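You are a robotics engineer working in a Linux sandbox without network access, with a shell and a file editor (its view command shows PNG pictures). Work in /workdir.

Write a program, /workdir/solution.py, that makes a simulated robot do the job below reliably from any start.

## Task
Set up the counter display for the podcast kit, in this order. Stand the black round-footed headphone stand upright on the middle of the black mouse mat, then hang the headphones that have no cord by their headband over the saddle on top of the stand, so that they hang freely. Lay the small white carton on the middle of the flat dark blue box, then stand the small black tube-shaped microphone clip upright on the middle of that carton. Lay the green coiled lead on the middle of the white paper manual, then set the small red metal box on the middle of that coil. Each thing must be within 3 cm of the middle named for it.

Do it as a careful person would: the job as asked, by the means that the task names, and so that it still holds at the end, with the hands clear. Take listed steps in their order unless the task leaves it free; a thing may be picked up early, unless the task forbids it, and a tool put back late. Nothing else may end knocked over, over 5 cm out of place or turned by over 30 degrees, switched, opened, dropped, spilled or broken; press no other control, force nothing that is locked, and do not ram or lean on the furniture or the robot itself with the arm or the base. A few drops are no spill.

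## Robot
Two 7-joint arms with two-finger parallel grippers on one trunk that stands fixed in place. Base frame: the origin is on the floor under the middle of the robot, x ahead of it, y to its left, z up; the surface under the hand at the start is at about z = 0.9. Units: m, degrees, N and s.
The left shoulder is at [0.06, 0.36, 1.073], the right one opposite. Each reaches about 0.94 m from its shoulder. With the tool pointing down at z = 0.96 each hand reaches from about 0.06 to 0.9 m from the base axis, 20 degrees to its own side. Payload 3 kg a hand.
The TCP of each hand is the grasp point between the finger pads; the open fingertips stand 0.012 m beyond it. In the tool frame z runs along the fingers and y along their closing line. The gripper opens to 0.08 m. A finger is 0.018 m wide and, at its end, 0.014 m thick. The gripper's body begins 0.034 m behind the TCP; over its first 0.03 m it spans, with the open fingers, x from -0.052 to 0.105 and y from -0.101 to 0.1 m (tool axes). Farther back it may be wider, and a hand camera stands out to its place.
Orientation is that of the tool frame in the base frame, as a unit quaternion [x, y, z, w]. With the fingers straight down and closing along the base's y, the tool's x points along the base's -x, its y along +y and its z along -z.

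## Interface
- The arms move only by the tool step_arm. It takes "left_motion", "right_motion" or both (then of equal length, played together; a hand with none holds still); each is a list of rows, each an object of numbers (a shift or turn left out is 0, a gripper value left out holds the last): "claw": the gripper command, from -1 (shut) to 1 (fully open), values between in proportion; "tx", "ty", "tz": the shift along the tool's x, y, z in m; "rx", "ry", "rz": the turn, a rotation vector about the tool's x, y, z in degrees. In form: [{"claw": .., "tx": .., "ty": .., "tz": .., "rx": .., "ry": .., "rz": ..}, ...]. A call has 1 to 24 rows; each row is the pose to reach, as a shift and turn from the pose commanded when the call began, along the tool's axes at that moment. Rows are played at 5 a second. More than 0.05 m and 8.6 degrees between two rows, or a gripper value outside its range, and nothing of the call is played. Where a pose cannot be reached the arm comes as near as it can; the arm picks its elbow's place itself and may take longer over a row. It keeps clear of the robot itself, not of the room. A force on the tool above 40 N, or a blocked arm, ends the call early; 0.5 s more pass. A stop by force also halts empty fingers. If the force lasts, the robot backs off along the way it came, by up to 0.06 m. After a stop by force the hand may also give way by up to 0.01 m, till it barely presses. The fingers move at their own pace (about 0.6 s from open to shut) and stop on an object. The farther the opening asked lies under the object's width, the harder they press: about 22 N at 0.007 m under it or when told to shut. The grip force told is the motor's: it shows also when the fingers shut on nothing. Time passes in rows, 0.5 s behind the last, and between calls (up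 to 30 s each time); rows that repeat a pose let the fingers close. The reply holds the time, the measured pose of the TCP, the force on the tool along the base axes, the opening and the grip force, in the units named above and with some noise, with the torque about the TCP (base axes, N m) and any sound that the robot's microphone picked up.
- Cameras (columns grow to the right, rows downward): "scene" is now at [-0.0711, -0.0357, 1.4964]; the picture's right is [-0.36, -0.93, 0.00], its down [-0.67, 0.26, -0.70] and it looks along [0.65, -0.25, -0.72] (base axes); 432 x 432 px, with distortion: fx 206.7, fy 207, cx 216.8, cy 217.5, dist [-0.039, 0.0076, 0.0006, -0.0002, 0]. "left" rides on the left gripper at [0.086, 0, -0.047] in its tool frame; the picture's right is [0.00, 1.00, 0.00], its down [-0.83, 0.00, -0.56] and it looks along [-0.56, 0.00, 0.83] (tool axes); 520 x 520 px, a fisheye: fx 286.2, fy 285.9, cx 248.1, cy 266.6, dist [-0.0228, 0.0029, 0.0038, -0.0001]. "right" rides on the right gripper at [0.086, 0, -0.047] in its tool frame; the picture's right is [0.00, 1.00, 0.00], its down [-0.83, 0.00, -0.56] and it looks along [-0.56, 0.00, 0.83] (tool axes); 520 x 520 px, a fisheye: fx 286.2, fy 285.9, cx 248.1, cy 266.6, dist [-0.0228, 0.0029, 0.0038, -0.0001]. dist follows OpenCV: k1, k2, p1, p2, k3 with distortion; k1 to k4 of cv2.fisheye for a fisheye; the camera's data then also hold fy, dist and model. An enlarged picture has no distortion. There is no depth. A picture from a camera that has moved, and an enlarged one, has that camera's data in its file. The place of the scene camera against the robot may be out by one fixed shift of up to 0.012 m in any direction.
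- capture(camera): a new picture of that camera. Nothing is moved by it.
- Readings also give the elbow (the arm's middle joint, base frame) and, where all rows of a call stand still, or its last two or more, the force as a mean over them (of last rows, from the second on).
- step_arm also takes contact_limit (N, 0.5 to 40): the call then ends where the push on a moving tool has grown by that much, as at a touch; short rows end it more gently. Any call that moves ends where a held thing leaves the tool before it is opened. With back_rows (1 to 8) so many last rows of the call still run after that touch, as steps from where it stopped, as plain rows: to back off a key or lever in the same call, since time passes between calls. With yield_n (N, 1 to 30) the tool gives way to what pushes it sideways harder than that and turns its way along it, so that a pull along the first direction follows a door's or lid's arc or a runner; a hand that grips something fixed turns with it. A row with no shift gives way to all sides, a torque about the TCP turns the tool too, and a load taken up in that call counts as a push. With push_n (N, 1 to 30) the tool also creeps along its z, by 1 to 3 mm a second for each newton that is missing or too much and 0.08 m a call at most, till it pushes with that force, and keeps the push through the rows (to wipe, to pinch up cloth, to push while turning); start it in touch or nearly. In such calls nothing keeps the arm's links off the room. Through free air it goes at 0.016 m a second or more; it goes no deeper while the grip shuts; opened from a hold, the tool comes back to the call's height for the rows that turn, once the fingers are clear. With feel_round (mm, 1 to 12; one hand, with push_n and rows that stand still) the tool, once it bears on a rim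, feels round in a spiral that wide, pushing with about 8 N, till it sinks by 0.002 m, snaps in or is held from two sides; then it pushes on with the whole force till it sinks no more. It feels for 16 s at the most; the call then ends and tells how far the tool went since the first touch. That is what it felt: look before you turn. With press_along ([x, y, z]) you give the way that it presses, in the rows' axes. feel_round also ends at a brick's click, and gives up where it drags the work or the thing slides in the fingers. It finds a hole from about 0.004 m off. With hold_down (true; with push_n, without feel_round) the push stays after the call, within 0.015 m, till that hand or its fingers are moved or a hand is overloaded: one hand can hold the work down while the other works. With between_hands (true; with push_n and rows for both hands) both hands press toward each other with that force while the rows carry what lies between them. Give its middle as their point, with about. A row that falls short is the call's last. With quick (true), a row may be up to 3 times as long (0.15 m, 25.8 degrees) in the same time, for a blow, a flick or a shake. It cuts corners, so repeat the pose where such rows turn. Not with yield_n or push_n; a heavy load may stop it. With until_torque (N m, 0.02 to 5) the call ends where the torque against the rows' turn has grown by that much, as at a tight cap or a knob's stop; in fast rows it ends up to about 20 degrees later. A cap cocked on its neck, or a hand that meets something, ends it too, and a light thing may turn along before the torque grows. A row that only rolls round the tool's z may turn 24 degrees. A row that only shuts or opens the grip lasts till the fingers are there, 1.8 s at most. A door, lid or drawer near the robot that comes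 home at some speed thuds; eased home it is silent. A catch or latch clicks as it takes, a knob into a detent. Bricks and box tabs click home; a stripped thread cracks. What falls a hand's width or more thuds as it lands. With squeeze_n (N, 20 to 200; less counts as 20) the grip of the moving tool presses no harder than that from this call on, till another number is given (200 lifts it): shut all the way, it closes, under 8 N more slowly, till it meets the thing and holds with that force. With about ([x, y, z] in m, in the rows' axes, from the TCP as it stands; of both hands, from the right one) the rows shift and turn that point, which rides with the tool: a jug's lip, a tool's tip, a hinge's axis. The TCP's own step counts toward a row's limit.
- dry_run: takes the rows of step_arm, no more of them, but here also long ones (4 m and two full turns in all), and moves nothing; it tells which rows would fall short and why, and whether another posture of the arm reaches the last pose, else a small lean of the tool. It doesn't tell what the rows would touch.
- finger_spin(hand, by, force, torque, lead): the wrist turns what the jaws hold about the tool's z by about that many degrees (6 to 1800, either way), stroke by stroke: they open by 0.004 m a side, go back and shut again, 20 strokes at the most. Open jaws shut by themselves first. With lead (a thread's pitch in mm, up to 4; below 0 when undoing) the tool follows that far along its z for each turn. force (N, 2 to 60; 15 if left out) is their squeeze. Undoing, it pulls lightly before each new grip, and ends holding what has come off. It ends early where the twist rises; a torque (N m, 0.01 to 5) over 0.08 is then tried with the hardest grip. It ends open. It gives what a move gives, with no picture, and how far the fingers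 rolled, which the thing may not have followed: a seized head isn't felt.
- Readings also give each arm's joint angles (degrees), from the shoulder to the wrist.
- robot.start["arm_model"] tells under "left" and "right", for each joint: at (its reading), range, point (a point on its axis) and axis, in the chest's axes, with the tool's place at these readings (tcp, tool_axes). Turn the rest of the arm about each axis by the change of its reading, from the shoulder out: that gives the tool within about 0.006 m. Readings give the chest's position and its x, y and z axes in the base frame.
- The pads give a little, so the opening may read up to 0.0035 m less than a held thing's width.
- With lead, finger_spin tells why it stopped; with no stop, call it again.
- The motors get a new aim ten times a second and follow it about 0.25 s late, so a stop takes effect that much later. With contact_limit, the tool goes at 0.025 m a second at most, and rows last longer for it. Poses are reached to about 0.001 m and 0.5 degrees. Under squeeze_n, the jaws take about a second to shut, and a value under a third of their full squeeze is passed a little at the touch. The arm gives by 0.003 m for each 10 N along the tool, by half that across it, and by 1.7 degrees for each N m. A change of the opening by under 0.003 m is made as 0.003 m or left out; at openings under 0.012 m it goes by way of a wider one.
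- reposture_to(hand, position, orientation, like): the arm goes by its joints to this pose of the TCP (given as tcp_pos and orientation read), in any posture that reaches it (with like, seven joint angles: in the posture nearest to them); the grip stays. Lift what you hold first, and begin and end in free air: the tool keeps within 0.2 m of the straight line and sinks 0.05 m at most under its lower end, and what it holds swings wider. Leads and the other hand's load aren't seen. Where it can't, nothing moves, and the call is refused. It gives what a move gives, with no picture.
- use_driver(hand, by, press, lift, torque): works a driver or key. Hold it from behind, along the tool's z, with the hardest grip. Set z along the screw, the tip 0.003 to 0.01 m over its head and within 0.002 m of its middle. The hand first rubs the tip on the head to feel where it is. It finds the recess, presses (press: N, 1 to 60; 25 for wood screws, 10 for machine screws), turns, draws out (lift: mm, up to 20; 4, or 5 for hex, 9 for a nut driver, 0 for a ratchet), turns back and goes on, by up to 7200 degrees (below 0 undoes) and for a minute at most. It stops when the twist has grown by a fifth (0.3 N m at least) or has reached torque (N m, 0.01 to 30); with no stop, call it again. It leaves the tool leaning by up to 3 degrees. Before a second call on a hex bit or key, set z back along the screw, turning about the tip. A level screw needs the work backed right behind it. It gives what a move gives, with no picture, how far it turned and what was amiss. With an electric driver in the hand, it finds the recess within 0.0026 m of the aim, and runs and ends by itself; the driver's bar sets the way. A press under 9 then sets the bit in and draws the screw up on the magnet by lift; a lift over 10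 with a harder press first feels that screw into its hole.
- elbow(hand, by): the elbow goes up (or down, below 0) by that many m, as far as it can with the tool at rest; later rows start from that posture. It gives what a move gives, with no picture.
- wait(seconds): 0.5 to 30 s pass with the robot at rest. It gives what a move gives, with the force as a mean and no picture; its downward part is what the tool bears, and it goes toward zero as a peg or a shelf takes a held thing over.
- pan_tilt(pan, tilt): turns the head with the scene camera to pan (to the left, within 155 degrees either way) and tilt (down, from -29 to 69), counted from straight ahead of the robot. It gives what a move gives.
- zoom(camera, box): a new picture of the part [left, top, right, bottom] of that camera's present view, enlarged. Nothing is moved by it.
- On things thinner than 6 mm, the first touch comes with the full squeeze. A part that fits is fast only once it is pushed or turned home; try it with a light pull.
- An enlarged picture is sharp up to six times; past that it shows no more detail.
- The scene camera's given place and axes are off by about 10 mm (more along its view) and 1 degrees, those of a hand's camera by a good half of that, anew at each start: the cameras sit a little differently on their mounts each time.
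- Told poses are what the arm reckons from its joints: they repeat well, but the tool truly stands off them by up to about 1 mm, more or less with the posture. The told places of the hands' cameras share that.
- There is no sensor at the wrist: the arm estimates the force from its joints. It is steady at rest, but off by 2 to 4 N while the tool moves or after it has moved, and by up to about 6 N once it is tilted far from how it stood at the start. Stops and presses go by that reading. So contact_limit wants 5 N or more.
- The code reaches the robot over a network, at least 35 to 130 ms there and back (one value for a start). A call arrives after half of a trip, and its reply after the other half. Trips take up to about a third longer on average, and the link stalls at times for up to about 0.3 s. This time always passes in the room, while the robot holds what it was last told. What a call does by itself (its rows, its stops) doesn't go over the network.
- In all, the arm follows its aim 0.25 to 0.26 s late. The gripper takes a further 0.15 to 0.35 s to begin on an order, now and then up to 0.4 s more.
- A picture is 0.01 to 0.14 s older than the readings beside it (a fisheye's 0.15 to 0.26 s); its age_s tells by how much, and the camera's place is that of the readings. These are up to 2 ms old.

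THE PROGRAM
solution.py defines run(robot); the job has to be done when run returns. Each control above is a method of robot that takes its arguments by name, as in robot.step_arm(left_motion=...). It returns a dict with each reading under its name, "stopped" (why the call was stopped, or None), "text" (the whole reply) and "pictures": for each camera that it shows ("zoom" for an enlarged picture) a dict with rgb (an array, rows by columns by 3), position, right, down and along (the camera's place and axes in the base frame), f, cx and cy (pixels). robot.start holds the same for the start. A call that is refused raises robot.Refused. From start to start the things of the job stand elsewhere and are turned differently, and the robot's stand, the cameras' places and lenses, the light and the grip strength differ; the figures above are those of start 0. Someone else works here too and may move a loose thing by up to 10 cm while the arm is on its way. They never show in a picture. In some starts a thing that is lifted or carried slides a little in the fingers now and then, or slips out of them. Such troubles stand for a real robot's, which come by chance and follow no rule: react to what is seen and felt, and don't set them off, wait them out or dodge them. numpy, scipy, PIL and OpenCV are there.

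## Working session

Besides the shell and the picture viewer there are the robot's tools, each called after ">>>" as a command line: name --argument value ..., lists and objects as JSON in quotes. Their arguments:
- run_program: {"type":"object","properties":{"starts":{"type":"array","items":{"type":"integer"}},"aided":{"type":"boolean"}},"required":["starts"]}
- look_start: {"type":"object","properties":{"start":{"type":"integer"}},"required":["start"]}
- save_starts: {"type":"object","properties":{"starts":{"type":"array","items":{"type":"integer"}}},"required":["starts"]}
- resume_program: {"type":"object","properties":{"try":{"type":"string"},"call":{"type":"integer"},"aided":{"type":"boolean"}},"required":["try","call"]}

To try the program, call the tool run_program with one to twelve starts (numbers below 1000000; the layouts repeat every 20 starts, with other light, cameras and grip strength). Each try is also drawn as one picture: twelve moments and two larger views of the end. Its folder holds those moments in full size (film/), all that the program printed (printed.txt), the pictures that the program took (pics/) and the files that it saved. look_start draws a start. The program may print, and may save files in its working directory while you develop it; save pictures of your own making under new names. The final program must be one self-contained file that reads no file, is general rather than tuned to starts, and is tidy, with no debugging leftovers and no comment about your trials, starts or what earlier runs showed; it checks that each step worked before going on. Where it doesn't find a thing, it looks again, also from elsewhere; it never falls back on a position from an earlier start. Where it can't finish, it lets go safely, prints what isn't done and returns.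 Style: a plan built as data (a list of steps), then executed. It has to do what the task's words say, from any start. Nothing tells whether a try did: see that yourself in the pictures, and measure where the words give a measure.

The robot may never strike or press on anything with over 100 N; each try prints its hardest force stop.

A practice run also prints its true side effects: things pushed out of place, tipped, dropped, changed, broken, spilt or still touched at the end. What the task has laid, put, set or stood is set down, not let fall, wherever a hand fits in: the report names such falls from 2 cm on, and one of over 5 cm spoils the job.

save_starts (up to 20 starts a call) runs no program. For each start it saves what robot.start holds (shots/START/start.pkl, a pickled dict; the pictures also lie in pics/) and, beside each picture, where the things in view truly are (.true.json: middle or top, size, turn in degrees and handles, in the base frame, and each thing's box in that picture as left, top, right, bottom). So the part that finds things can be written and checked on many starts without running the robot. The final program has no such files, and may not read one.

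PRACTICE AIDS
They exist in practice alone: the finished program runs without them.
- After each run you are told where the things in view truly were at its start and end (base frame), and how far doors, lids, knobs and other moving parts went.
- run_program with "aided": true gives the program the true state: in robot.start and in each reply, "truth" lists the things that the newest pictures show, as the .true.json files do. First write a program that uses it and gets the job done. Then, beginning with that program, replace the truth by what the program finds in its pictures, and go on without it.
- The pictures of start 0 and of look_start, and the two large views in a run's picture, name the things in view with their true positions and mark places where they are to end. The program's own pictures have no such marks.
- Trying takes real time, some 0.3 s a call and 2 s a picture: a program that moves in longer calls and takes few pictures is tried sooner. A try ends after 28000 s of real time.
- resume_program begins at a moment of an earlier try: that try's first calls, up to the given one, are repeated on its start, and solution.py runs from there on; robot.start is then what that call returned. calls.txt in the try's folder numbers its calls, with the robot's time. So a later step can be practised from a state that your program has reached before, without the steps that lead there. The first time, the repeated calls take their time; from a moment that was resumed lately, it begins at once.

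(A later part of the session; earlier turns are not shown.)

```bash
cd /workdir; head -n 34 runs/013_start4/printed.txt | cut -c1-260
```

```text
[ 93.5 #1] wait r [ 0.38 -0.5   1.42] w 0.0199 g 0.1 F [-1.2, 1.2, -1.6] 
[ 93.5 #2] capture left frame 0
[ 93.5 #3] capture right frame 1
[ 93.5 #4] capture scene frame 2
[ 93.5 #4]   seek headphones 0.25 q 0.88 n 428 at [ 0.291 -0.073  0.951] y-148 t100 ERR -3 2 8 a-1 (tilt 96) 2.5s
[ 93.5 #4] CHOOSE headphones -> stand right cost 2.2/9.2 lean 10 h 8 4.0s
[104.8 #5] reposture_to r dq 0 [ 0.262 -0.141  1.105] w 0.0199 g 0.0 F [0.8, -0.6, 0.3] 
[104.8 #6] capture right frame 3
[104.8 #6]   follow headphones close True  q 0.81 n 124 moved 8 mm 2 at [ 0.289 -0.067  0.953] y-150 t100 ERR -5 8 10 a-2 (tilt 96) 0.0s
[106.9 #7] step_arm r rows 4 [ 0.257 -0.133  1.038] w 0.0706 g 0.1 F [-0.2, -1.2, 0.1] 
[106.9 #8] capture right frame 4
[106.9 #8]   follow headphones close True  q 0.81 n 117 moved 2 mm 1 at [ 0.29  -0.068  0.952] y-151 t100 ERR -4 7 9 a-3 (tilt 96) 0.0s
[108.1 #9] step_arm r rows 2 [ 0.259 -0.136  1.025] w 0.0706 g 0.0 F [-0.3, -1.4, 0.9] 
[110.5 #10] step_arm r rows 9 guard [ 0.262 -0.143  0.982] w 0.0706 g 0.2 F [0.0, -1.0, -0.1] 
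[110.5 #11] capture right frame 5
[110.5 #11]   seek headphones 0.13 q 0.79 n 76 at [ 0.293 -0.074  0.938] y-146 t100 ERR -1 1 -5 a1 (tilt 96) 0.3s
[110.5 #11]   follow headphones close True  q 0.79 n 76 moved 17 mm 4 at [ 0.293 -0.074  0.938] y-146 t100 ERR -1 1 -5 a1 (tilt 96) 0.4s
[112.8 #12] step_arm r rows 6 [ 0.257 -0.135  1.107] w 0.0706 g 0.0 F [-0.3, -0.7, -1.0] 
hang the headphones over the stand's saddle: the headphones is not between the fingers
[112.8 #12] CHOOSE headphones -> stand right cost 2.3/9.1 lean 10 h 7 3.1s
[116.7 #13] reposture_to r dq 0 [ 0.265 -0.142  1.092] w 0.0706 g 0.0 F [-1.4, -1.5, 0.2] 
[116.7 #14] capture right frame 6
[116.7 #14]   follow headphones close True  q 0.88 n 118 moved 2 mm 0 at [ 0.294 -0.075  0.939] y-146 t100 ERR 0 0 -4 a1 (tilt 96) 0.1s
[118.4 #15] step_arm r rows 4 [ 0.266 -0.142  1.022] w 0.0706 g 0.2 F [-2.1, -0.9, 0.2] 
[118.4 #16] capture right frame 7
[118.4 #16]   follow headphones close True  q 0.90 n 113 moved 1 mm 0 at [ 0.294 -0.074  0.939] y-146 t100 ERR 0 1 -4 a1 (tilt 96) 0.0s
[119.6 #17] step_arm r rows 2 [ 0.266 -0.145  1.011] w 0.0706 g 0.2 F [-1.3, -1.1, 0.5] 
[122.0 #18] step_arm r rows 9 guard [ 0.272 -0.151  0.969] w 0.0706 g 0.0 F [-1.0, -1.0, 1.7] 
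[122.0 #19] capture right frame 8
[122.0 #19]   seek headphones 0.13 q 0.77 n 36 at [ 0.326 -0.121  1.005] y33 t0 ERR 32 -46 62 a1 (tilt 96) 0.3s
[122.0 #19]   follow headphones close True  q 0.75 n 58 moved 1 mm 0 at [ 0.294 -0.074  0.938] y-146 t100 ERR 0 1 -5 a1 (tilt 96) 0.4s
[124.7 #20] step_arm r rows 2 [ 0.272 -0.151  0.969] w 0.0507 g 38.8 F [-1.4, -0.4, 1.4] 
[130.7 #21] step_arm r rows 24 [ 0.304 -0.119  1.043] w 0.0499 g 35.3 F [-0.7, 0.2, -3.1] 
[132.1 #22] step_arm r rows 4 [ 0.303 -0.12   0.995] w 0.0499 g 35.6 F [-0.7, 0.3, -2.2] 
```

View /workdir/runs/013_start4/film.png

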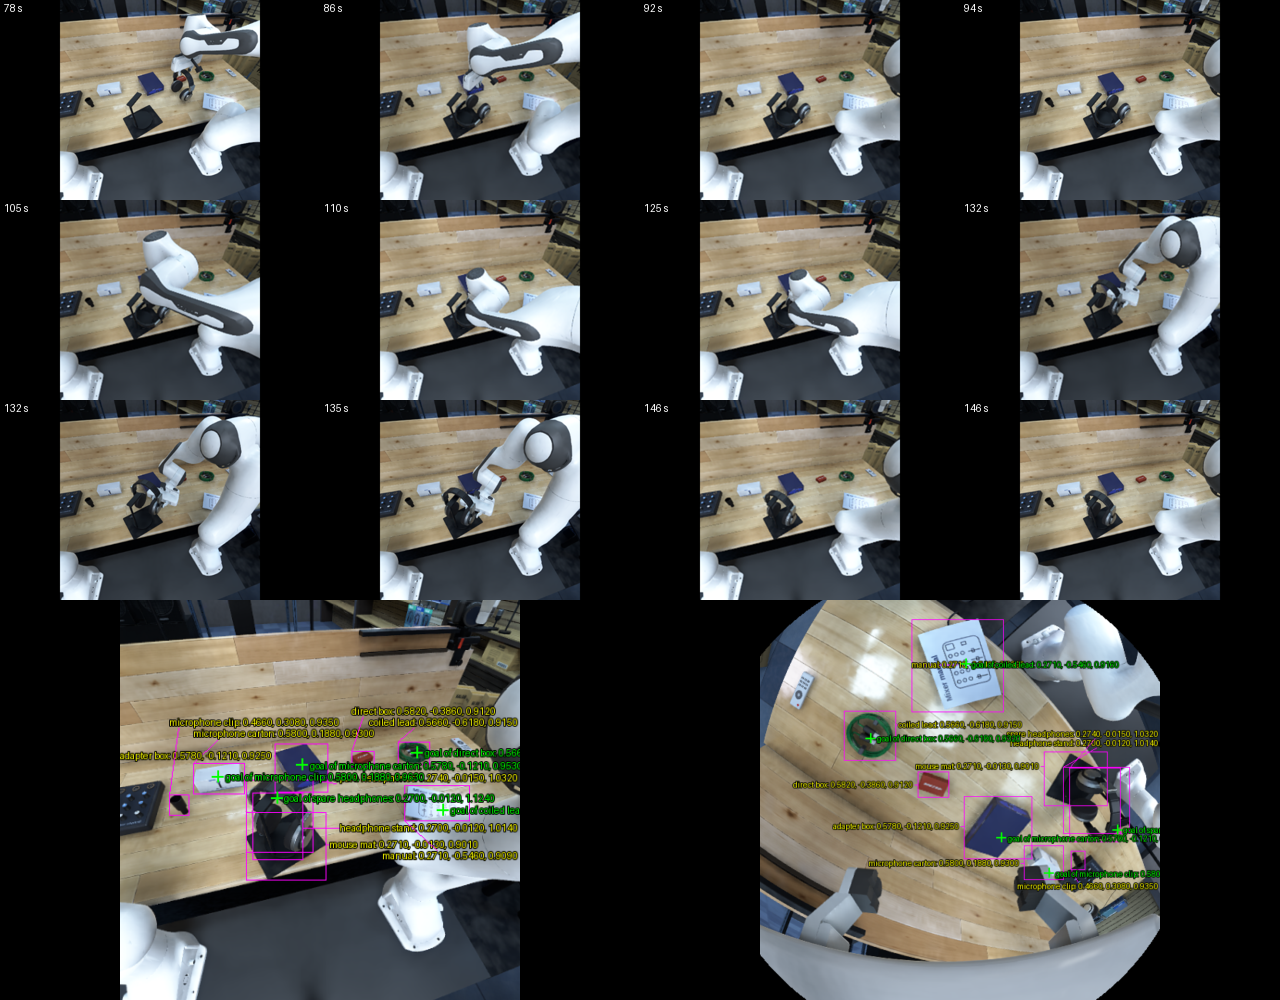

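```bash
cd /workdir/dev; wc -l parts/*.py; cat parts/p1_geometry.py parts/p2_kit.py
```

```text
  216 parts/p1_geometry.py
  256 parts/p2_kit.py
  363 parts/p3_vision.py
  158 parts/p4_arm.py
  413 parts/p5_planner.py
  179 parts/p6_body.py
  276 parts/p7_worker.py
   25 parts/p8_plan.py
 1886 total
"""Sets up the counter display for the podcast kit.

The job is the list PLAN at the end of this file. Every thing is known by a simple solid model and
a colour; its pose is found by fitting the model's outline to pictures. Every transfer is planned
against these models, looked at from close by, made by touch, and checked before the next one.
Units are metres and degrees; a pose is a 4 x 4 matrix in the robot's base frame.
"""
import contextlib
import functools
import itertools
from dataclasses import dataclass, field, replace

import cv2
import numpy as np
from scipy.spatial.distance import cdist
from scipy.spatial.transform import Rotation

# ------------------------------------------------------------------------------------------------
# Geometry
# ------------------------------------------------------------------------------------------------


def shift(x=0.0, y=0.0, z=0.0):
    pose = np.eye(4)
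    pose[:3, 3] = x, y, z
    return pose


def turn(axis, degrees):
    i, j = {"x": (1, 2), "y": (2, 0), "z": (0, 1)}[axis]
    cos, sin = np.cos(np.radians(degrees)), np.sin(np.radians(degrees))
    pose = np.eye(4)
    pose[[i, i, j, j], [i, j, i, j]] = cos, -sin, sin, cos
    return pose


def moved(pose, by):
    """The pose shifted along the base axes."""
    result = pose.copy()
    result[..., :3, 3] += by
    return result


def raised(pose, height):
    return moved(pose, [0, 0, height])


def backed(tool, distance):
    return tool @ shift(0, 0, -distance)


def inverse(pose):
    return np.linalg.inv(pose)


def carry(pose, points):
    """Points (n, 3) taken through one pose or through an array of poses."""
    return points @ np.swapaxes(pose[..., :3, :3], -1, -2) + pose[..., None, :3, 3]


def length(vectors):
    return np.sqrt(np.einsum("...i,...i->...", vectors, vectors))


def unit(vectors):
    return vectors / np.maximum(length(vectors), 1e-12)[..., None]


def rotation_vector(matrices):
    flat = Rotation.from_matrix(matrices.reshape(-1, 3, 3)).as_rotvec()
    return flat.reshape(matrices.shape[:-1])


def rotation_matrix(vectors):
    return Rotation.from_rotvec(vectors.reshape(-1, 3)).as_matrix().reshape(vectors.shape + (3,))


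def between(start, end, share):
    """The pose that lies this share of the way from start to end."""
    swing = rotation_vector(np.swapaxes(start[..., :3, :3], -1, -2) @ end[..., :3, :3])
    result = start + (end - start) * share
    result[..., :3, :3] = start[..., :3, :3] @ rotation_matrix(swing * share)
    return result


def gap(start, end):
    """Distance and angle between two poses."""
    trace = np.einsum("...ij,...ij->...", start[..., :3, :3], end[..., :3, :3])
    return (length(end[..., :3, 3] - start[..., :3, 3]),
            np.degrees(np.arccos(np.clip((trace - 1) / 2, -1, 1))))


def heading(pose):
    return np.degrees(np.arctan2(pose[1, 0], pose[0, 0]))


def tilt(pose):
    return np.degrees(np.arccos(np.clip(pose[2, 2], -1, 1)))


def ramp(values, zero, one):
    return np.clip((values - zero) / (one - zero), 0, 1)


class Part:
    """A box or a cylinder (about its z axis), centred on its frame."""

    def __init__(self, size, frame, is_round=False):
        self.half, self.frame, self.is_round = np.array(size) / 2, frame, is_round
        self.back = inverse(frame)
        sides = (24 if size[0] > 0.03 else 12) if is_round else 4
        angles = (np.arange(sides) + 0.5) * 2 * np.pi / sides
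        ring = np.c_[np.cos(angles), np.sin(angles), np.zeros(sides)] * self.half
        ring *= 1 if is_round else np.sqrt(2)
        up = np.array([0, 0, 1.0])
        following = np.roll(ring, -1, 0)
        walls = unit(np.cross(following - ring, up))
        rise = up * self.half[2]
        self.edges = []
        for a, b, wall, before in zip(ring, following, walls, np.roll(walls, 1, 0)):
            self.edges += [(a + rise, b + rise, wall, up), (a - rise, b - rise, wall, -up),
                           (a - rise, a + rise, wall, before)]
        self.normals = np.vstack([walls, up, -up]) @ frame[:3, :3].T
        self.offsets = (np.r_[(walls * ring).sum(1), self.half[2], self.half[2]]
                        + self.normals @ frame[:3, 3])

    def distance(self, points):
        local = np.abs(carry(self.back, points))
        if self.is_round:
            beyond = np.c_[np.hypot(local[:, 0], local[:, 1]), local[:, 2]] - self.half[1:]
        else:
            beyond = local - self.half
        return length(np.maximum(beyond, 0)) + np.minimum(beyond.max(1), 0)

    def depth(self, origin, rays):
        """How far each ray runs before it enters this part; infinite where it misses."""
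        slope = self.normals @ rays.T
        slope[slope == 0] = 1e-12
        reach = (self.offsets - self.normals @ origin)[:, None] / slope
        enter = np.where(slope < 0, reach, 0).max(0)
        leave = np.where(slope > 0, reach, np.inf).min(0)
        return np.where(enter < leave, enter, np.inf)


def block(size, centre, axis="z", degrees=0.0):
    return Part(size, shift(*centre) @ turn(axis, degrees))


def drum(diameter, height, centre, along="z"):
    axis = {"x": turn("y", 90), "y": turn("x", 90), "z": np.eye(4)}[along]
    return Part((diameter, diameter, height), shift(*centre) @ axis, is_round=True)


def span(low, high):
    """A box given by two opposite corners."""
    low, high = np.array(low, float), np.array(high, float)
    return block(np.abs(high - low), (low + high) / 2)


def rod(start, end, diameter):
    way = np.subtract(end, start)
    frame = (shift(*np.add(start, way / 2)) @ turn("z", np.degrees(np.arctan2(way[1], way[0])))
             @ turn("y", np.degrees(np.arccos(unit(way)[2]))))
    return Part((diameter, diameter, length(way)), frame, is_round=True)


class Solid:
    """A rigid union of parts, with sample points along their edges."""

    def __init__(self, parts, spacing=0.005):
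        self.parts = parts
        samples, corners = [], []
        for part in parts:
            axes, origin = part.frame[:3, :3], part.frame[:3, 3]
            for a, b, first, second in part.edges:
                count = max(1, round(length(b - a) / spacing))
                corners += [axes @ a + origin, axes @ b + origin]
                rest = [axes @ unit(b - a), axes @ first, axes @ second]
                samples += [[axes @ (a + (b - a) * (i + 0.5) / count) + origin] + rest
                            for i in range(count)]
        self.points, self.tangents, self.first, self.second = np.swapaxes(samples, 0, 1)
        self.corners = np.array(corners)
        low, high = self.corners.min(0), self.corners.max(0)
        self.centre, self.half = (low + high) / 2, (high - low) / 2
        self.radius = length(self.corners - self.centre).max()
        self.skin = thinned(np.vstack([self.corners, self.points]), 0.012)

    def distance(self, points, exact_within=0.05):
        """Signed distance of points from the solid; only a lower bound where they are far off."""
        result = length(np.maximum(np.abs(points - self.centre) - self.half, 0))
        near = result < exact_within
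        if near.any():
            result[near] = np.min([part.distance(points[near]) for part in self.parts], 0)
        return result

    def gaps_to(self, other, poses, exact_within):
        """The gaps to another solid when this one stands at each of the poses in its frame."""
        sides = ((other, carry(poses, self.skin)), (self, carry(inverse(poses), other.skin)))
        return np.min([solid.distance(points.reshape(-1, 3), exact_within).reshape(len(poses), -1).min(1)
                       for solid, points in sides], 0)

    def depth(self, pose, origin, rays):
        """How far rays of the base frame run before they meet the solid at this pose."""
        origin, rays = (origin - pose[:3, 3]) @ pose[:3, :3], rays @ pose[:3, :3]
        result = np.full(len(rays), np.inf)
        near = length(np.cross(self.centre - origin, rays)) < self.radius
        if near.any():
            result[near] = np.min([part.depth(origin, rays[near]) for part in self.parts], 0)
        return result


def thinned(points, cell):
    """One of the points for each cell of a grid, the earliest."""
    return points[np.unique(np.floor(points / cell), axis=0, return_index=True)[1]]


# ------------------------------------------------------------------------------------------------
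# The things and the room
# ------------------------------------------------------------------------------------------------

COUNTER_TOP = 0.9
COUNTER_DEPTH = 0.65
WALL_TOP = 1.315
FULL_OPENING = 0.08
POINTING_DOWN = turn("y", 180)
UPRIGHT = np.eye(4)


@dataclass
class Grip:
    """A way to hold a thing: the tool in the thing's frame, and the jaws' width and opening."""
    tool: np.ndarray
    width: float
    opening: float
    cost: float
    fits: bool = None


def pinches(point, closing, width, opening, cost=0.0, cants=(0,)):
    """The grips at a point that close along a line (or canted against it), from all sides of it."""
    across = unit(np.array(closing, float))
    along = unit(np.cross(across, np.cross(across, [0, 0, 1] if abs(across[2]) < 0.9 else [0, 1, 0])))
    tool = shift(*point)
    tool[:3, :3] = np.c_[np.cross(across, along), across, along]
    return [Grip(tool @ turn("z", flip) @ turn("y", lean) @ turn("x", cant), width, opening,
                 cost + abs(cant) / 6)
            for flip in (0, 180) for lean in range(0, 360, 15) for cant in cants]


def leeway(give):
    """How far a fit may move a thing along and about the base axes, if it may tilt by `give`."""
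    return np.array([0.02, 0.02, 0.0005 + 0.0015 * give, give, give, 15])


class Kind:
    """What is known beforehand of a thing.

    looks: its parts by colour, the chief colour first; symmetry: the turn about its upright axis
    that leaves it unchanged; twins: the turns that leave it looking much the same; fallen: the
    other ways in which it can rest; unseen: its parts of no telling colour; roughness: how loosely
    the model follows its outline; bevel: how far inside the model's its outline lies; give: how
    far it may lie off level, in degrees; topples: it would not stay upright if it were set down.
    """

    def __init__(self, looks, symmetry, grips=(), twins=(), fallen=(), unseen=(), roughness=1.0,
                 bevel=0.0005, give=0.3, topples=False):
        self.looks = {colour: Solid(parts) for colour, parts in looks.items()}
        self.colour = next(iter(looks))
        self.solid = Solid(sum(looks.values(), []) + list(unseen))
        self.symmetry, self.grips, self.roughness, self.bevel = symmetry, list(grips), roughness, bevel
        self.twins, self.topples = twins, topples
        self.height = self.solid.corners[:, 2].max()
        self.spread = leeway(give)
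        self.rests = [UPRIGHT] + [self.grounded(rest) for rest in fallen]
        self.search_cell = float(np.clip(self.solid.radius / 15, 0.004, 0.007))
        self.search_reach = int((self.solid.radius + 0.02) / self.search_cell)
        self.templates = {}

    def grounded(self, rest):
        corners = carry(rest, self.solid.corners)
        return moved(rest, -np.r_[self.middle(rest)[:2], corners[:, 2].min()])

    def middle(self, pose):
        return carry(pose, self.solid.centre[None])[..., 0, :]

    def yaws(self, rest, step):
        return np.arange(0, self.symmetry if rest is UPRIGHT else 360, step)

    def slices(self, rest):
        """Level cuts through the thing's chief colour, as heights with templates to search by."""
        if id(rest) not in self.templates:
            look, cell = self.looks[self.colour], self.search_cell
            top = carry(rest, look.corners)[:, 2].max()
            count = int(np.ceil(top / 0.04))
            steps = np.arange(-self.search_reach, self.search_reach + 1) * cell
            cuts = []
            for low in np.arange(count) * top / count:
                heights = np.arange(low + 0.001, low + top / count, 0.004)
                grid = np.stack(np.meshgrid(steps, steps, heights, indexing="ij"), -1)
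                solid = look.distance(carry(inverse(rest), grid.reshape(-1, 3)), 0.005) < 0.002
                solid = solid.reshape(grid.shape[:3])
                if solid.any():
                    inside = solid.any(2).astype(np.float32)
                    away = cv2.distanceTransform(np.uint8(1 - inside), cv2.DIST_L2, 3) * cell
                    ring = ((away > 0.004) & (away < 0.02)).astype(np.float32)
                    cuts.append((np.average(heights, weights=solid.sum((0, 1))), np.sqrt(inside.sum()),
                                 inside / inside.sum() - ring / ring.sum()))
            total = 2 * sum(weight for _, weight, _ in cuts)
            self.templates[id(rest)] = [(height, cut * weight / total) for height, weight, cut in cuts]
        return self.templates[id(rest)]


def stand_kind():
    parts = [drum(0.124, 0.009, (0, 0, 0.0045)), drum(0.01, 0.206, (0, 0.056, 0.111)),
             span((-0.013, -0.023, 0.2135), (0.013, 0.063, 0.221))]
    grips = pinches((0, 0.004, 0.217), (1, 0, 0), 0.026, 0.06)
    return Kind({"dark": parts}, 360, grips, bevel=0.0003)


def headphones_kind():
    underside = np.array([(0.014, 0.199), (0.042, 0.1865), (0.063, 0.1655), (0.072, 0.142)])
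    dark, silver = [block((0.031, 0.0365, 0.009), (0, 0, 0.2035))], []
    for side in (-1, 1):
        for start, end in zip(underside, underside[1:]):
            way = unit(end - start)
            x, z = (start + end) / 2 + 0.0045 * np.array([-way[1], way[0]])
            slope = np.degrees(np.arctan2(-way[1], way[0]))
            dark.append(block((length(end - start) + 0.003, 0.0365, 0.009), (side * x, 0, z),
                              "y", side * slope))
        dark += [drum(0.095, 0.022, (side * 0.047, 0, 0.048), "x"),
                 block((0.007, 0.024, 0.04), (side * 0.08, 0, 0.092))]
        silver += [drum(0.092, 0.016, (side * 0.066, 0, 0.048), "x"),
                   drum(0.062, 0.011, (side * 0.0795, 0, 0.048), "x"),
                   block((0.011, 0.04, 0.04), (side * 0.083, 0, 0.13))]
    grips = pinches((0, 0, 0.205), (0, 1, 0), 0.036, 0.065)
    grips += [replace(grip, tool=backed(grip.tool, 0.02)) for side in (-1, 1)
              for grip in pinches((side * 0.0605, 0, 0.048), (1, 0, 0), 0.049, 0.07, 1.0)]
    return Kind({"dark": dark}, 180, grips, fallen=[turn("x", 100.5)], unseen=silver, roughness=1.3,
                bevel=0.001, topples=True)


def clip_kind():
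    parts = [drum(0.0225, 0.03, (0, 0, 0.015)), drum(0.0365, 0.04, (0, 0, 0.05))]
    grips = [grip for yaw in range(0, 180, 30)
             for grip in pinches((0, 0, 0.053), turn("z", yaw)[:3, 0], 0.037, 0.065)]
    return Kind({"dark": parts}, 1, grips, fallen=[turn("x", 90)])


def coil_kind():
    radii = np.array([0.054, 0.0625])
    angles = np.radians(np.arange(0, 361, 20) + 10)
    ring = np.c_[np.cos(angles), np.sin(angles)] * radii
    green, grips = [], []
    for start, end in zip(ring, ring[1:]):
        way = end - start
        green.append(block((length(way) + 0.002, 0.013, 0.024), (*(start + end) / 2, 0.015),
                           "z", np.degrees(np.arctan2(way[1], way[0]))))
    for degrees, cost in ((90, 0), (75, 0.2), (105, 0.2), (25, 1), (155, 1), (-28, 1), (-152, 1)):
        spot = turn("z", degrees)[:2, 0]
        grips += pinches((*spot * radii, 0.022), (*spot / radii, 0), 0.017, 0.025, cost, (0, -10, 10))
    dark, silver, cords = [], [], []
    for side in (-1, 1):
        dark += [block((0.021, 0.0125, 0.03), (side * 0.049, 0, 0.015)),
                 drum(0.021, 0.033, (side * 0.0105, -0.0065, 0.015), "y")]
        silver.append(drum(0.017, 0.015, (side * 0.0105, 0.0175, 0.015), "y"))
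        cords.append(span((side * 0.01, -0.05, 0.008), (side * 0.018, -0.022, 0.018)))
    return Kind({"green": green, "dark": dark, "white": silver}, 360, grips, twins=range(30, 360, 30),
                unseen=cords, roughness=1.5, bevel=0.001)


def box_kind(colour, size, grips=(), bevel=0.0015, **more):
    return Kind({colour: [block(size, (0, 0, size[2] / 2))]}, 180, grips, bevel=bevel, **more)


def red_box_kind():
    grips = [grip for x, z, cost in ((0, 0.018, 0), (0, 0.025, 0.6), (-0.018, 0.021, 1), (0.018, 0.021, 1))
             for grip in pinches((x, 0, z), (0, 1, 0), 0.052, 0.072, cost, (0, -10, 10))]
    return box_kind("red", (0.08, 0.052, 0.024), grips)


def carton_kind():
    grips = [grip for y, cost in ((0, 0), (-0.015, 0.8), (0.015, 0.8))
             for grip in pinches((0, y, 0.047), (1, 0, 0), 0.07, FULL_OPENING, cost, (0, -8, 8))]
    return box_kind("white", (0.07, 0.16, 0.06), grips)


KINDS = {
    "blue box": box_kind("blue", (0.14, 0.2, 0.05)),
    "red box": red_box_kind(),
    "coil": coil_kind(),
    "manual": box_kind("white", (0.21, 0.15, 0.008), bevel=0.001, give=3),
    "carton": carton_kind(),
    "mixer": box_kind("slate", (0.22, 0.22, 0.034), unseen=[block((0.19, 0.19, 0.02), (0, 0, 0.044))],
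                      roughness=2),
    "headphones": headphones_kind(),
    "mat": box_kind("dark", (0.197, 0.165, 0.003), bevel=0.001),
    "stand": stand_kind(),
    "clip": clip_kind(),
}
OPEN_PADS = Kind({"dark": [span((-0.011, side * 0.0405, -0.0045), (0.007, side * 0.05, 0.011))
                           for side in (-1, 1)]}, 180, roughness=0.4, bevel=0)


@dataclass(eq=False)
class Thing:
    """A thing as it is known. seat: a pose that gives the height and the way in which it rests;
    lost: it is not at its pose any more, and has not been seen elsewhere."""
    name: str
    kind: Kind
    pose: np.ndarray = None
    seat: np.ndarray = None
    held_by: str = None
    lost: bool = True

    def middle(self):
        return self.kind.middle(self.pose)

    def seated(self):
        """Its seat, slid and turned to where the thing is."""
        pose = turn("z", heading(self.pose @ inverse(self.seat))) @ self.seat
        return moved(pose, (self.middle() - self.kind.middle(pose)) * [1, 1, 0])


# The counter, its back wall with what is fixed to it, the flight case and the microphone boom, as
# they stand from the counter's front right corner; each with how far its place can be trusted.
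ROOM = [(Solid(parts, spacing=0.5), trust) for trust, parts in (
    (8.0, [span((0, 0, 0.5), (COUNTER_DEPTH, 2.6, COUNTER_TOP))]),
    (1.5, [span((COUNTER_DEPTH, 0, 0.5), (0.9, 2.6, WALL_TOP))]),
    (1.0, [span((0.62, 0.08, 1.21), (0.7, 0.61, WALL_TOP)), span((0.56, 0.03, 1.16), (0.7, 0.17, 1.42))]),
    (0.8, [block((0.28, 0.17, 0.27), (-0.173, 0.176, 1.08), "z", 12)]),
    (1.0, [rod((-0.122, 1.572, 1.15), (-0.122, 1.572, 1.24), 0.035),
           rod((-0.122, 1.59, 1.22), (-0.122, 1.852, 1.45), 0.035),
           rod((-0.122, 1.852, 1.45), (-0.122, 2.21, 1.28), 0.035)]))]


class World:
    """The things, and the room about the counter, placed by the counter's front right corner."""

    def __init__(self, front, right):
        self.front, self.right, self.back = front, right, front + COUNTER_DEPTH
        self.things = {name: Thing(name, kind) for name, kind in KINDS.items()}
        self.corner = shift(front, right, 0)

    def others(self, thing):
        return [other for other in self.things.values() if other is not thing and not other.lost]

    def bounds(self, margin=0.0):
        """The ranges of x and y on the counter in which things of the job are looked for."""
        return np.array([[self.front + margin, self.back - margin], [self.right + margin, 0.8]])

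    def levels(self, thing, bounds):
        """The heights on which the thing may rest within these ranges of x and y."""
        levels = [COUNTER_TOP]
        for other in self.others(thing):
            corners = carry(other.pose, other.kind.solid.corners)
            top = corners[:, 2].max()
            within = (corners[:, :2].max(0) > bounds[:, 0]) & (corners[:, :2].min(0) < bounds[:, 1])
            bears = other.kind.height < 0.065 and other.kind.solid.radius > 0.8 * thing.kind.solid.half[0]
            if within.all() and bears and not other.held_by and np.abs(top - np.array(levels)).min() > 0.006:
                levels.append(top)
        return levels

    def ends_on_counter(self, origin, rays):
        """Which rays end on the counter or on its back wall."""
        with np.errstate(divide="ignore", invalid="ignore"):
            top = origin + rays * ((COUNTER_TOP - origin[2]) / rays[:, 2])[:, None]
            wall = origin + rays * ((self.back - origin[0]) / rays[:, 0])[:, None]
        on_top = ((rays[:, 2] < 0) & (top[:, 0] > self.front + 0.012) & (top[:, 0] < self.back)
                  & (top[:, 1] > self.right + 0.012))
        on_wall = ((rays[:, 0] > 0) & (wall[:, 2] > COUNTER_TOP) & (wall[:, 2] < WALL_TOP - 0.1)
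                   & (wall[:, 1] > self.right + 0.012))
        return on_top | on_wall
```

```bash
cd /workdir/dev; cat parts/p3_vision.py
```

```text
# ------------------------------------------------------------------------------------------------
# Vision
# ------------------------------------------------------------------------------------------------

COARSE = 4  # pixels per cell of the masks of a picture
LENS_HALF_ANGLE = 57
MISTAKEN_FOR = {"dark": ("slate",), "blue": ("slate",), "slate": ("dark", "blue", "green")}
REACHES = (0.016, 0.012, 0.008, 0.005, 0.003, 0.002)  # how far edges are sought, round by round
HAND_MOUNT_SPREAD = np.r_[0.004, 0.004, 0.007, np.radians([0.45] * 3)]
MOUNT_SPREAD = {"left": HAND_MOUNT_SPREAD, "right": HAND_MOUNT_SPREAD,
                "scene": np.r_[0.008, 0.008, 0.014, np.radians([0.8] * 3)]}


def colour_maps(image):
    """For each colour, how well each pixel fits it (0 to 1), judged against the counter's wood."""
    sample = image[::3, ::3].reshape(-1, 3)
    red, green, blue = sample.T
    wooden = (red > 1.12 * blue) & (green > 50) & (green > 0.75 * red) & (green < 1.08 * red)
    wood = np.median(sample[wooden], 0) if wooden.sum() > 200 else np.float32([145, 130, 105])
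    relative = image / wood
    light = relative.mean(2)
    red, green, blue = np.moveaxis(np.log(relative + 0.04), 2, 0)
    maps = {
        "blue": ramp(1.5 * blue - 0.5 * red - green, 0.75, 1.05) * ramp(relative[..., 2], 0.3, 0.45),
        "green": ramp(green - (red + blue) / 2, 0.06, 0.3),
        "red": ramp(red - green, 0.2, 0.5),
        "white": ramp(blue - red, 0.15, 0.5) * ramp(light, 0.55, 0.9),
    }
    plain = (1 - maps["blue"]) * (1 - maps["green"]) * (1 - maps["red"])
    maps["slate"] = ramp(relative[..., 0], 0.65, 0.3)
    maps["dark"] = maps["slate"] * plain
    return {name: values.astype(np.float32) for name, values in maps.items()}


def sample_at(image, pixels):
    """Interpolated values of an image at pixels (rows, columns, 2); zero outside it."""
    return cv2.remap(image, pixels.astype(np.float32), None, cv2.INTER_LINEAR)


class View:
    """A picture with its camera. `mount` is the camera's learnt offset, shared by its pictures."""

    def __init__(self, picture, camera, mount):
        self.picture, self.camera, self.mount = picture, camera, mount
        self.image = cv2.GaussianBlur(picture["rgb"].astype(np.float32), (0, 0), 0.7)
        self.maps = colour_maps(self.image)
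        self.size = np.array(picture["rgb"].shape[1::-1])
        self.focal = np.array([picture["f"], picture.get("fy", picture["f"])])
        self.middle = np.array([picture["cx"], picture["cy"]])
        self.update()
        columns, rows = (np.arange(COARSE / 2 - 0.5, n, COARSE) for n in self.size)
        self.cells = np.stack(np.meshgrid(columns, rows), -1)
        self.local_rays = self.unproject(self.cells.reshape(-1, 2))
        self.clear = np.ones(self.cells.shape[:2], np.float32)
        self.hide(self.local_rays[:, 2] < np.cos(np.radians(LENS_HALF_ANGLE)))

    def update(self):
        told = np.array([self.picture[key] for key in ("right", "down", "along")], float)
        self.position = self.picture["position"] + self.mount[:3] @ told
        self.axes = rotation_matrix(self.mount[3:]).T @ told

    def distort(self, local):
        model, k = self.picture.get("model"), self.picture.get("dist")
        if model == "fisheye":
            radius = np.maximum(length(local[..., :2]), 1e-9)
            angle = np.arctan2(radius, local[..., 2])
            scale = angle * np.polyval([k[3], k[2], k[1], k[0], 1], angle ** 2) / radius
            return local[..., :2] * scale[..., None]
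        flat = np.clip(local[..., :2] / np.maximum(local[..., 2:], 1e-6), -3, 3)
        if model == "radial":
            return flat * np.polyval([k[4], k[1], k[0], 1], length(flat) ** 2)[..., None]
        return flat

    def project(self, points):
        return self.middle + self.focal * self.distort((points - self.position) @ self.axes.T)

    def unproject(self, pixels):
        """Unit rays in the camera's axes through these pixels."""
        flat = (pixels - self.middle) / self.focal
        angles = np.linspace(0, 1.5 if self.picture.get("model") == "fisheye" else 1.2, 300)
        radii = self.distort(np.c_[np.sin(angles), 0 * angles, np.cos(angles)])[:, 0]
        angle = np.interp(length(flat), np.maximum.accumulate(radii), angles)
        return np.c_[unit(flat) * np.sin(angle)[:, None], np.cos(angle)]

    @property
    def rays(self):
        return self.local_rays @ self.axes

    def hide(self, cells):
        """Marks cells, and those next to them, as telling nothing about the counter."""
        covered = cells.reshape(self.clear.shape).astype(np.uint8)
        self.clear[cv2.dilate(covered, np.ones((3, 3))) > 0] = 0

    def cell_values(self, cells, pixels):
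        return sample_at(cells, (pixels + 0.5) / COARSE - 0.5)

    def shows(self, points):
        return self.cell_values(self.clear, self.project(points)[None])[0] > 0.5


@dataclass
class Outline:
    """Points on the outline of a thing's parts of one colour, with the way out of it in a view."""
    view: View
    colour: str
    points: np.ndarray
    outward: np.ndarray
    contrasted: np.ndarray


@dataclass
class Sighting:
    """A pose fitted from a seat; the share of its outline that is borne out, and of how many points."""
    pose: np.ndarray
    seat: np.ndarray
    quality: float
    tested: float


def strongest_step(views, axis, places, across):
    """Among places along a base axis, the one at which the counter begins over the dark floor."""
    grid = np.stack(np.meshgrid(places, across, [COUNTER_TOP], indexing="ij"), -1)[:, :, 0]
    grid = grid[..., [axis, 1 - axis, 2]]
    rise = np.zeros(len(places) - 6)
    for view in views:
        pixels = view.project(grid)
        dark, clear = sample_at(view.maps["slate"], pixels), view.cell_values(view.clear, pixels)
        rise += ((dark[:-6] - dark[6:]) * clear[6:] * clear[:-6]).sum(1)
    rise = np.convolve(rise, [1, 2, 3, 2, 1], "same") / 9
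    return places[3 + rise.argmax()], rise.max() / len(across)


class Vision:
    """Finds things in views, given what is known of the other things and of the counter."""

    def __init__(self, world):
        self.world = world

    def confusing(self, thing, colour, view, rays):
        """Which rays end on something else that has this colour."""
        result = np.zeros(len(rays), bool)
        for other in self.world.others(thing):
            if other.kind.colour in (colour, *MISTAKEN_FOR.get(colour, ())):
                result |= np.isfinite(other.kind.solid.depth(other.pose, view.position, rays))
        if colour in ("dark", "slate", "white"):
            result |= ~self.world.ends_on_counter(view.position, rays)
        return result

    def outlines(self, thing, pose, views):
        """The parts of the thing's outline that the views should show."""
        for view, (colour, look) in itertools.product(views, thing.kind.looks.items()):
            sight = look.points - (view.position - pose[:3, 3]) @ pose[:3, :3]
            rim = np.flatnonzero((sight * look.first).sum(1) * (sight * look.second).sum(1) < 0)
            if len(rim):
                rim = rim[view.shows(carry(pose, look.points[rim]))]
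            if len(rim) < 3:
                continue
            points = carry(pose, look.points[rim])
            normal = unit(np.cross(sight[rim], look.tangents[rim]))
            normal *= np.sign((normal * (look.first + look.second)[rim]).sum(1))[:, None]
            normal = normal @ pose[:3, :3].T
            distance = length(points - view.position)
            margin = 0.0015 + 2 * distance / view.focal[0]
            rays = unit(points + normal * margin[:, None] - view.position)
            keep = np.isinf(look.depth(pose, view.position, rays))
            covers = [(other.kind.solid, other.pose) for other in self.world.others(thing)]
            if len(look.parts) < len(thing.kind.solid.parts):
                covers.append((thing.kind.solid, pose))
            for solid, place in covers:
                keep &= solid.depth(place, view.position, rays) > distance - 0.004
            if keep.sum() < 3:
                continue
            points, normal, rays = (points - normal * thing.kind.bevel)[keep], normal[keep], rays[keep]
            pixels = view.project(points)
            along = unit(view.project(points + 1e-4 * np.cross(normal, rays)) - pixels)
            outward = along[:, ::-1] * [1, -1]
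            outward *= np.sign((outward * (view.project(points + 1e-4 * normal) - pixels)).sum(1))[:, None]
            yield Outline(view, colour, points, outward, ~self.confusing(thing, colour, view, rays))

    @staticmethod
    def match(outline, reach):
        """For each point: pixels to the best edge within reach, its strength, pixels a metre."""
        view = outline.view
        scale = view.focal[0] / length(outline.points - view.position)
        limit = np.minimum(reach * scale + 2, 45)[:, None]
        shares = np.linspace(-1, 1, 31)
        steps, wing = limit * shares, np.maximum(limit / 12, 1.5 + 0.0005 * scale[:, None])
        pixels = view.project(outline.points)[:, None]

        def change(image):
            inner, outer = (sample_at(image, pixels + offsets[..., None] * outline.outward[:, None])
                            for offsets in (steps - wing, steps + wing))
            return inner - outer

        drop = change(view.maps[outline.colour])
        best = np.argmax(drop * (1 - 0.45 * np.abs(shares)), 1)[:, None]
        around = np.abs(steps - np.take_along_axis(steps, best, 1)) < 2 * wing
        contrast = length(change(view.image)) * around
        weights = np.maximum(contrast - 0.6 * contrast.max(1, keepdims=True), 0) + 1e-9
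        return (steps * weights).sum(1) / weights.sum(1), np.take_along_axis(drop, best, 1)[:, 0], scale

    def equations(self, thing, pose, outline, reach):
        """Weighted linear equations for the step of the thing's pose and of the camera's mount."""
        view = outline.view
        offset, strength, scale = self.match(outline, reach)
        points, pixels = outline.points, view.project(outline.points)
        slope = np.stack([((view.project(points + 1e-5 * axis) - pixels) * outline.outward).sum(1)
                          for axis in np.eye(3)], 1) / 1e-5
        noise = 1 + 0.001 * scale
        robust = 1 + (offset / (0.7 + 0.35 * reach * scale)) ** 2
        weight = (ramp(strength, 0.15, 0.7) * np.where(outline.contrasted, 1, 0.3)
                  / noise / np.sqrt(robust) / thing.kind.roughness)[:, None]
        of_thing = np.c_[slope, np.cross(points - thing.kind.middle(pose), slope)]
        of_camera = -np.c_[slope @ view.axes.T, np.cross(points - view.position, slope) @ view.axes.T]
        return of_thing * weight, of_camera * weight, offset * weight[:, 0]

    @staticmethod
    def prior(thing, pose, start, spread, axes):
        """Equations that hold a pose near its start, by the spread along and about these axes."""
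        drift = np.r_[thing.kind.middle(pose) - thing.kind.middle(start),
                      rotation_vector(pose[:3, :3] @ start[:3, :3].T)]
        rows = np.kron(np.eye(2), axes.T) / np.r_[spread[:3], np.radians(spread[3:])][:, None]
        return rows, -rows @ drift

    @staticmethod
    def stepped(thing, pose, step):
        middle = thing.kind.middle(pose)
        swing = np.eye(4)
        swing[:3, :3] = rotation_matrix(step[3:])
        return shift(*(middle + step[:3])) @ swing @ shift(*-middle) @ pose

    def refine(self, thing, start, views, spread=None, axes=np.eye(3), reaches=REACHES):
        """The pose near start whose outline fits the views best."""
        pose, spread = start, thing.kind.spread if spread is None else spread
        for reach in reaches:
            blocks = [self.equations(thing, pose, outline, reach)[::2]
                      for outline in self.outlines(thing, pose, views)]
            blocks.append(self.prior(thing, pose, start, spread, axes))
            rows, values = np.vstack([b[0] for b in blocks]), np.hstack([b[1] for b in blocks])
            pose = self.stepped(thing, pose, np.linalg.solve(rows.T @ rows, rows.T @ values))
        return pose

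    def calibrate(self, views, jaws):
        """Fits the things' poses and the cameras' offsets together, to the views of the counter
        and to the jaws, which are pairs of a hand's open pads and a view of them."""
        things = self.world.others(None)
        starts = [thing.seated() for thing in things]
        every_view = views + [view for _, view in jaws]
        mounts = {view.camera: view.mount for view in every_view}
        slots = {key: slice(6 * i, 6 * i + 6)
                 for i, key in enumerate([thing.name for thing in things] + list(mounts))}
        for reach in (0.012, 0.01, 0.007, 0.005, 0.003, 0.003, 0.002):
            normal, right = np.zeros((6 * len(slots),) * 2), np.zeros(6 * len(slots))

            def add(values, blocks):
                for key, rows in blocks.items():
                    right[slots[key]] += rows.T @ values
                    for other, other_rows in blocks.items():
                        normal[slots[key], slots[other]] += rows.T @ other_rows

            for thing, start in zip(things, starts):
                rows, values = self.prior(thing, thing.pose, start, thing.kind.spread, np.eye(3))
                add(values, {thing.name: rows})
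                for outline in self.outlines(thing, thing.pose, views):
                    of_thing, of_camera, values = self.equations(thing, thing.pose, outline, reach)
                    add(values, {thing.name: of_thing, outline.view.camera: of_camera})
            for pads, view in jaws:
                for outline in self.outlines(pads, pads.pose, [view]):
                    _, of_camera, values = self.equations(pads, pads.pose, outline, reach * 0.6)
                    add(values, {view.camera: of_camera})
            for camera, mount in mounts.items():
                rows = np.diag(1 / MOUNT_SPREAD[camera])
                add(-rows @ mount, {camera: rows})
            step = np.linalg.solve(normal, right)
            for thing in things:
                thing.pose = self.stepped(thing, thing.pose, step[slots[thing.name]])
            for camera, mount in mounts.items():
                mount += step[slots[camera]]
            for view in every_view:
                view.update()

    def quality(self, thing, pose, views, slack=0.002):
        """The share of the outline that the views bear out, and how many points they test."""
        good = tested = 0.0
        for outline in self.outlines(thing, pose, views):
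            view = outline.view
            _, strength, scale = self.match(outline, slack * thing.kind.roughness)
            inside = view.project(outline.points) - outline.outward * (1.5 + 0.002 * scale)[:, None]
            filled = sample_at(view.maps[outline.colour], inside[None])[0] > 0.25
            edged = strength > 0.25
            good += (edged & outline.contrasted).sum() + 0.25 * (~outline.contrasted & filled).sum()
            tested += outline.contrasted.sum() + (~outline.contrasted * np.where(filled, 0.3, 1)).sum()
        return good / (tested + 5), tested

    def evidence(self, thing, view):
        """An image that is 1 where the thing may be, -1 where it is not, 0 where nothing is told."""
        rays = view.rays
        told = ~self.confusing(thing, thing.kind.colour, view, rays)
        for other in self.world.others(thing):
            if other.held_by:
                told &= np.isinf(other.kind.solid.depth(other.pose, view.position, rays))
        told = cv2.erode(told.reshape(view.clear.shape).astype(np.float32), np.ones((2, 2)))
        told = cv2.resize(told * view.clear, tuple(view.size))
        return (2 * view.maps[thing.kind.colour] - 1) * told

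    @staticmethod
    def candidates(kind, evidence, rest, level, bounds, count):
        """The likeliest poses of a thing that rests this way on this level, within the bounds."""
        cell, reach = kind.search_cell, kind.search_reach
        xs, ys = (np.arange(low - reach * cell, high + reach * cell, cell) for low, high in bounds)
        grid = np.stack(np.meshgrid(xs, ys, [level], indexing="ij"), -1)[:, :, 0]
        yaws = kind.yaws(rest, 12)
        scores = np.zeros((len(yaws),) + grid.shape[:2], np.float32)
        for height, template in kind.slices(rest):
            layers = [sample_at(image, view.project(grid + [0, 0, height])) for view, image in evidence]
            layer = sum(layers) / np.maximum(sum(np.abs(layer) > 0.01 for layer in layers), 1)
            for score, yaw in zip(scores, yaws):
                spin = cv2.getRotationMatrix2D((reach, reach), float(yaw), 1)
                score += cv2.filter2D(np.float32(layer), -1, cv2.warpAffine(template, spin, template.shape))
        scores, grid = scores[:, reach:-reach, reach:-reach], grid[reach:-reach, reach:-reach]
        result, near = [], int(0.025 / cell)
        while len(result) < count and scores.size and scores.max() > 0.1:
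            k, i, j = np.unravel_index(scores.argmax(), scores.shape)
            result.append((scores[k, i, j], shift(*grid[i, j]) @ turn("z", yaws[k]) @ rest))
            scores[np.arange(k - 2, k + 3) % len(yaws),
                   max(0, i - near):i + near + 1, max(0, j - near):j + near + 1] = 0
        return result

    def sighting(self, thing, seat, views, slack, spread=None):
        """The fit that begins at this seat."""
        pose = self.refine(thing, seat, views, spread)
        return Sighting(pose, seat, *self.quality(thing, pose, views, slack))

    def askew(self, thing, sighting, views):
        """The sighting, or a clearly better one in which the thing leans on something."""
        best = self.sighting(thing, sighting.pose, views, 0.002)
        level, bar = best, best.quality + 0.06
        for lean in [np.eye(4)] + [turn(axis, degrees) for axis in "xy" for degrees in (-15, 15)]:
            middle = thing.kind.middle(sighting.pose)
            start = shift(*middle) @ lean @ shift(*-middle) @ sighting.pose
            start = raised(start, max(COUNTER_TOP - carry(start, thing.kind.solid.corners)[:, 2].min(), 0))
            pose = self.refine(thing, start, views, leeway(10), reaches=REACHES[:2] + REACHES)
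            quality, tested = self.quality(thing, pose, views)
            if quality > max(bar, best.quality):
                best = Sighting(pose, pose, quality, tested)
        return sighting if best is level else best

    def best_twin(self, thing, sighting, views, slack):
        """The best of a sighting and of those with the thing turned so that it looks much the same."""
        seat = replace(thing, pose=sighting.pose, seat=sighting.seat).seated()
        twins = [self.sighting(thing, seat @ turn("z", yaw), views, slack) for yaw in thing.kind.twins]
        return max([sighting] + twins, key=lambda twin: twin.quality)

    def search(self, thing, views, bounds, rests=(UPRIGHT,), levels=(COUNTER_TOP,), slack=0.003):
        """The sighting within the bounds that the views bear out best."""
        evidence = [(view, self.evidence(thing, view)) for view in views]
        guesses = sorted((guess for rest in rests for level in levels for guess in
                          self.candidates(thing.kind, evidence, rest, level, bounds, 4)),
                         key=lambda guess: -guess[0])
        sightings = [self.sighting(thing, guess, views, slack)
                     for score, guess in guesses[:4 + 2 * len(rests) * len(levels)]
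                     if score > 0.6 * guesses[0][0]]
        return max(sightings, key=lambda sighting: sighting.quality, default=Sighting(None, None, 0, 0))
```

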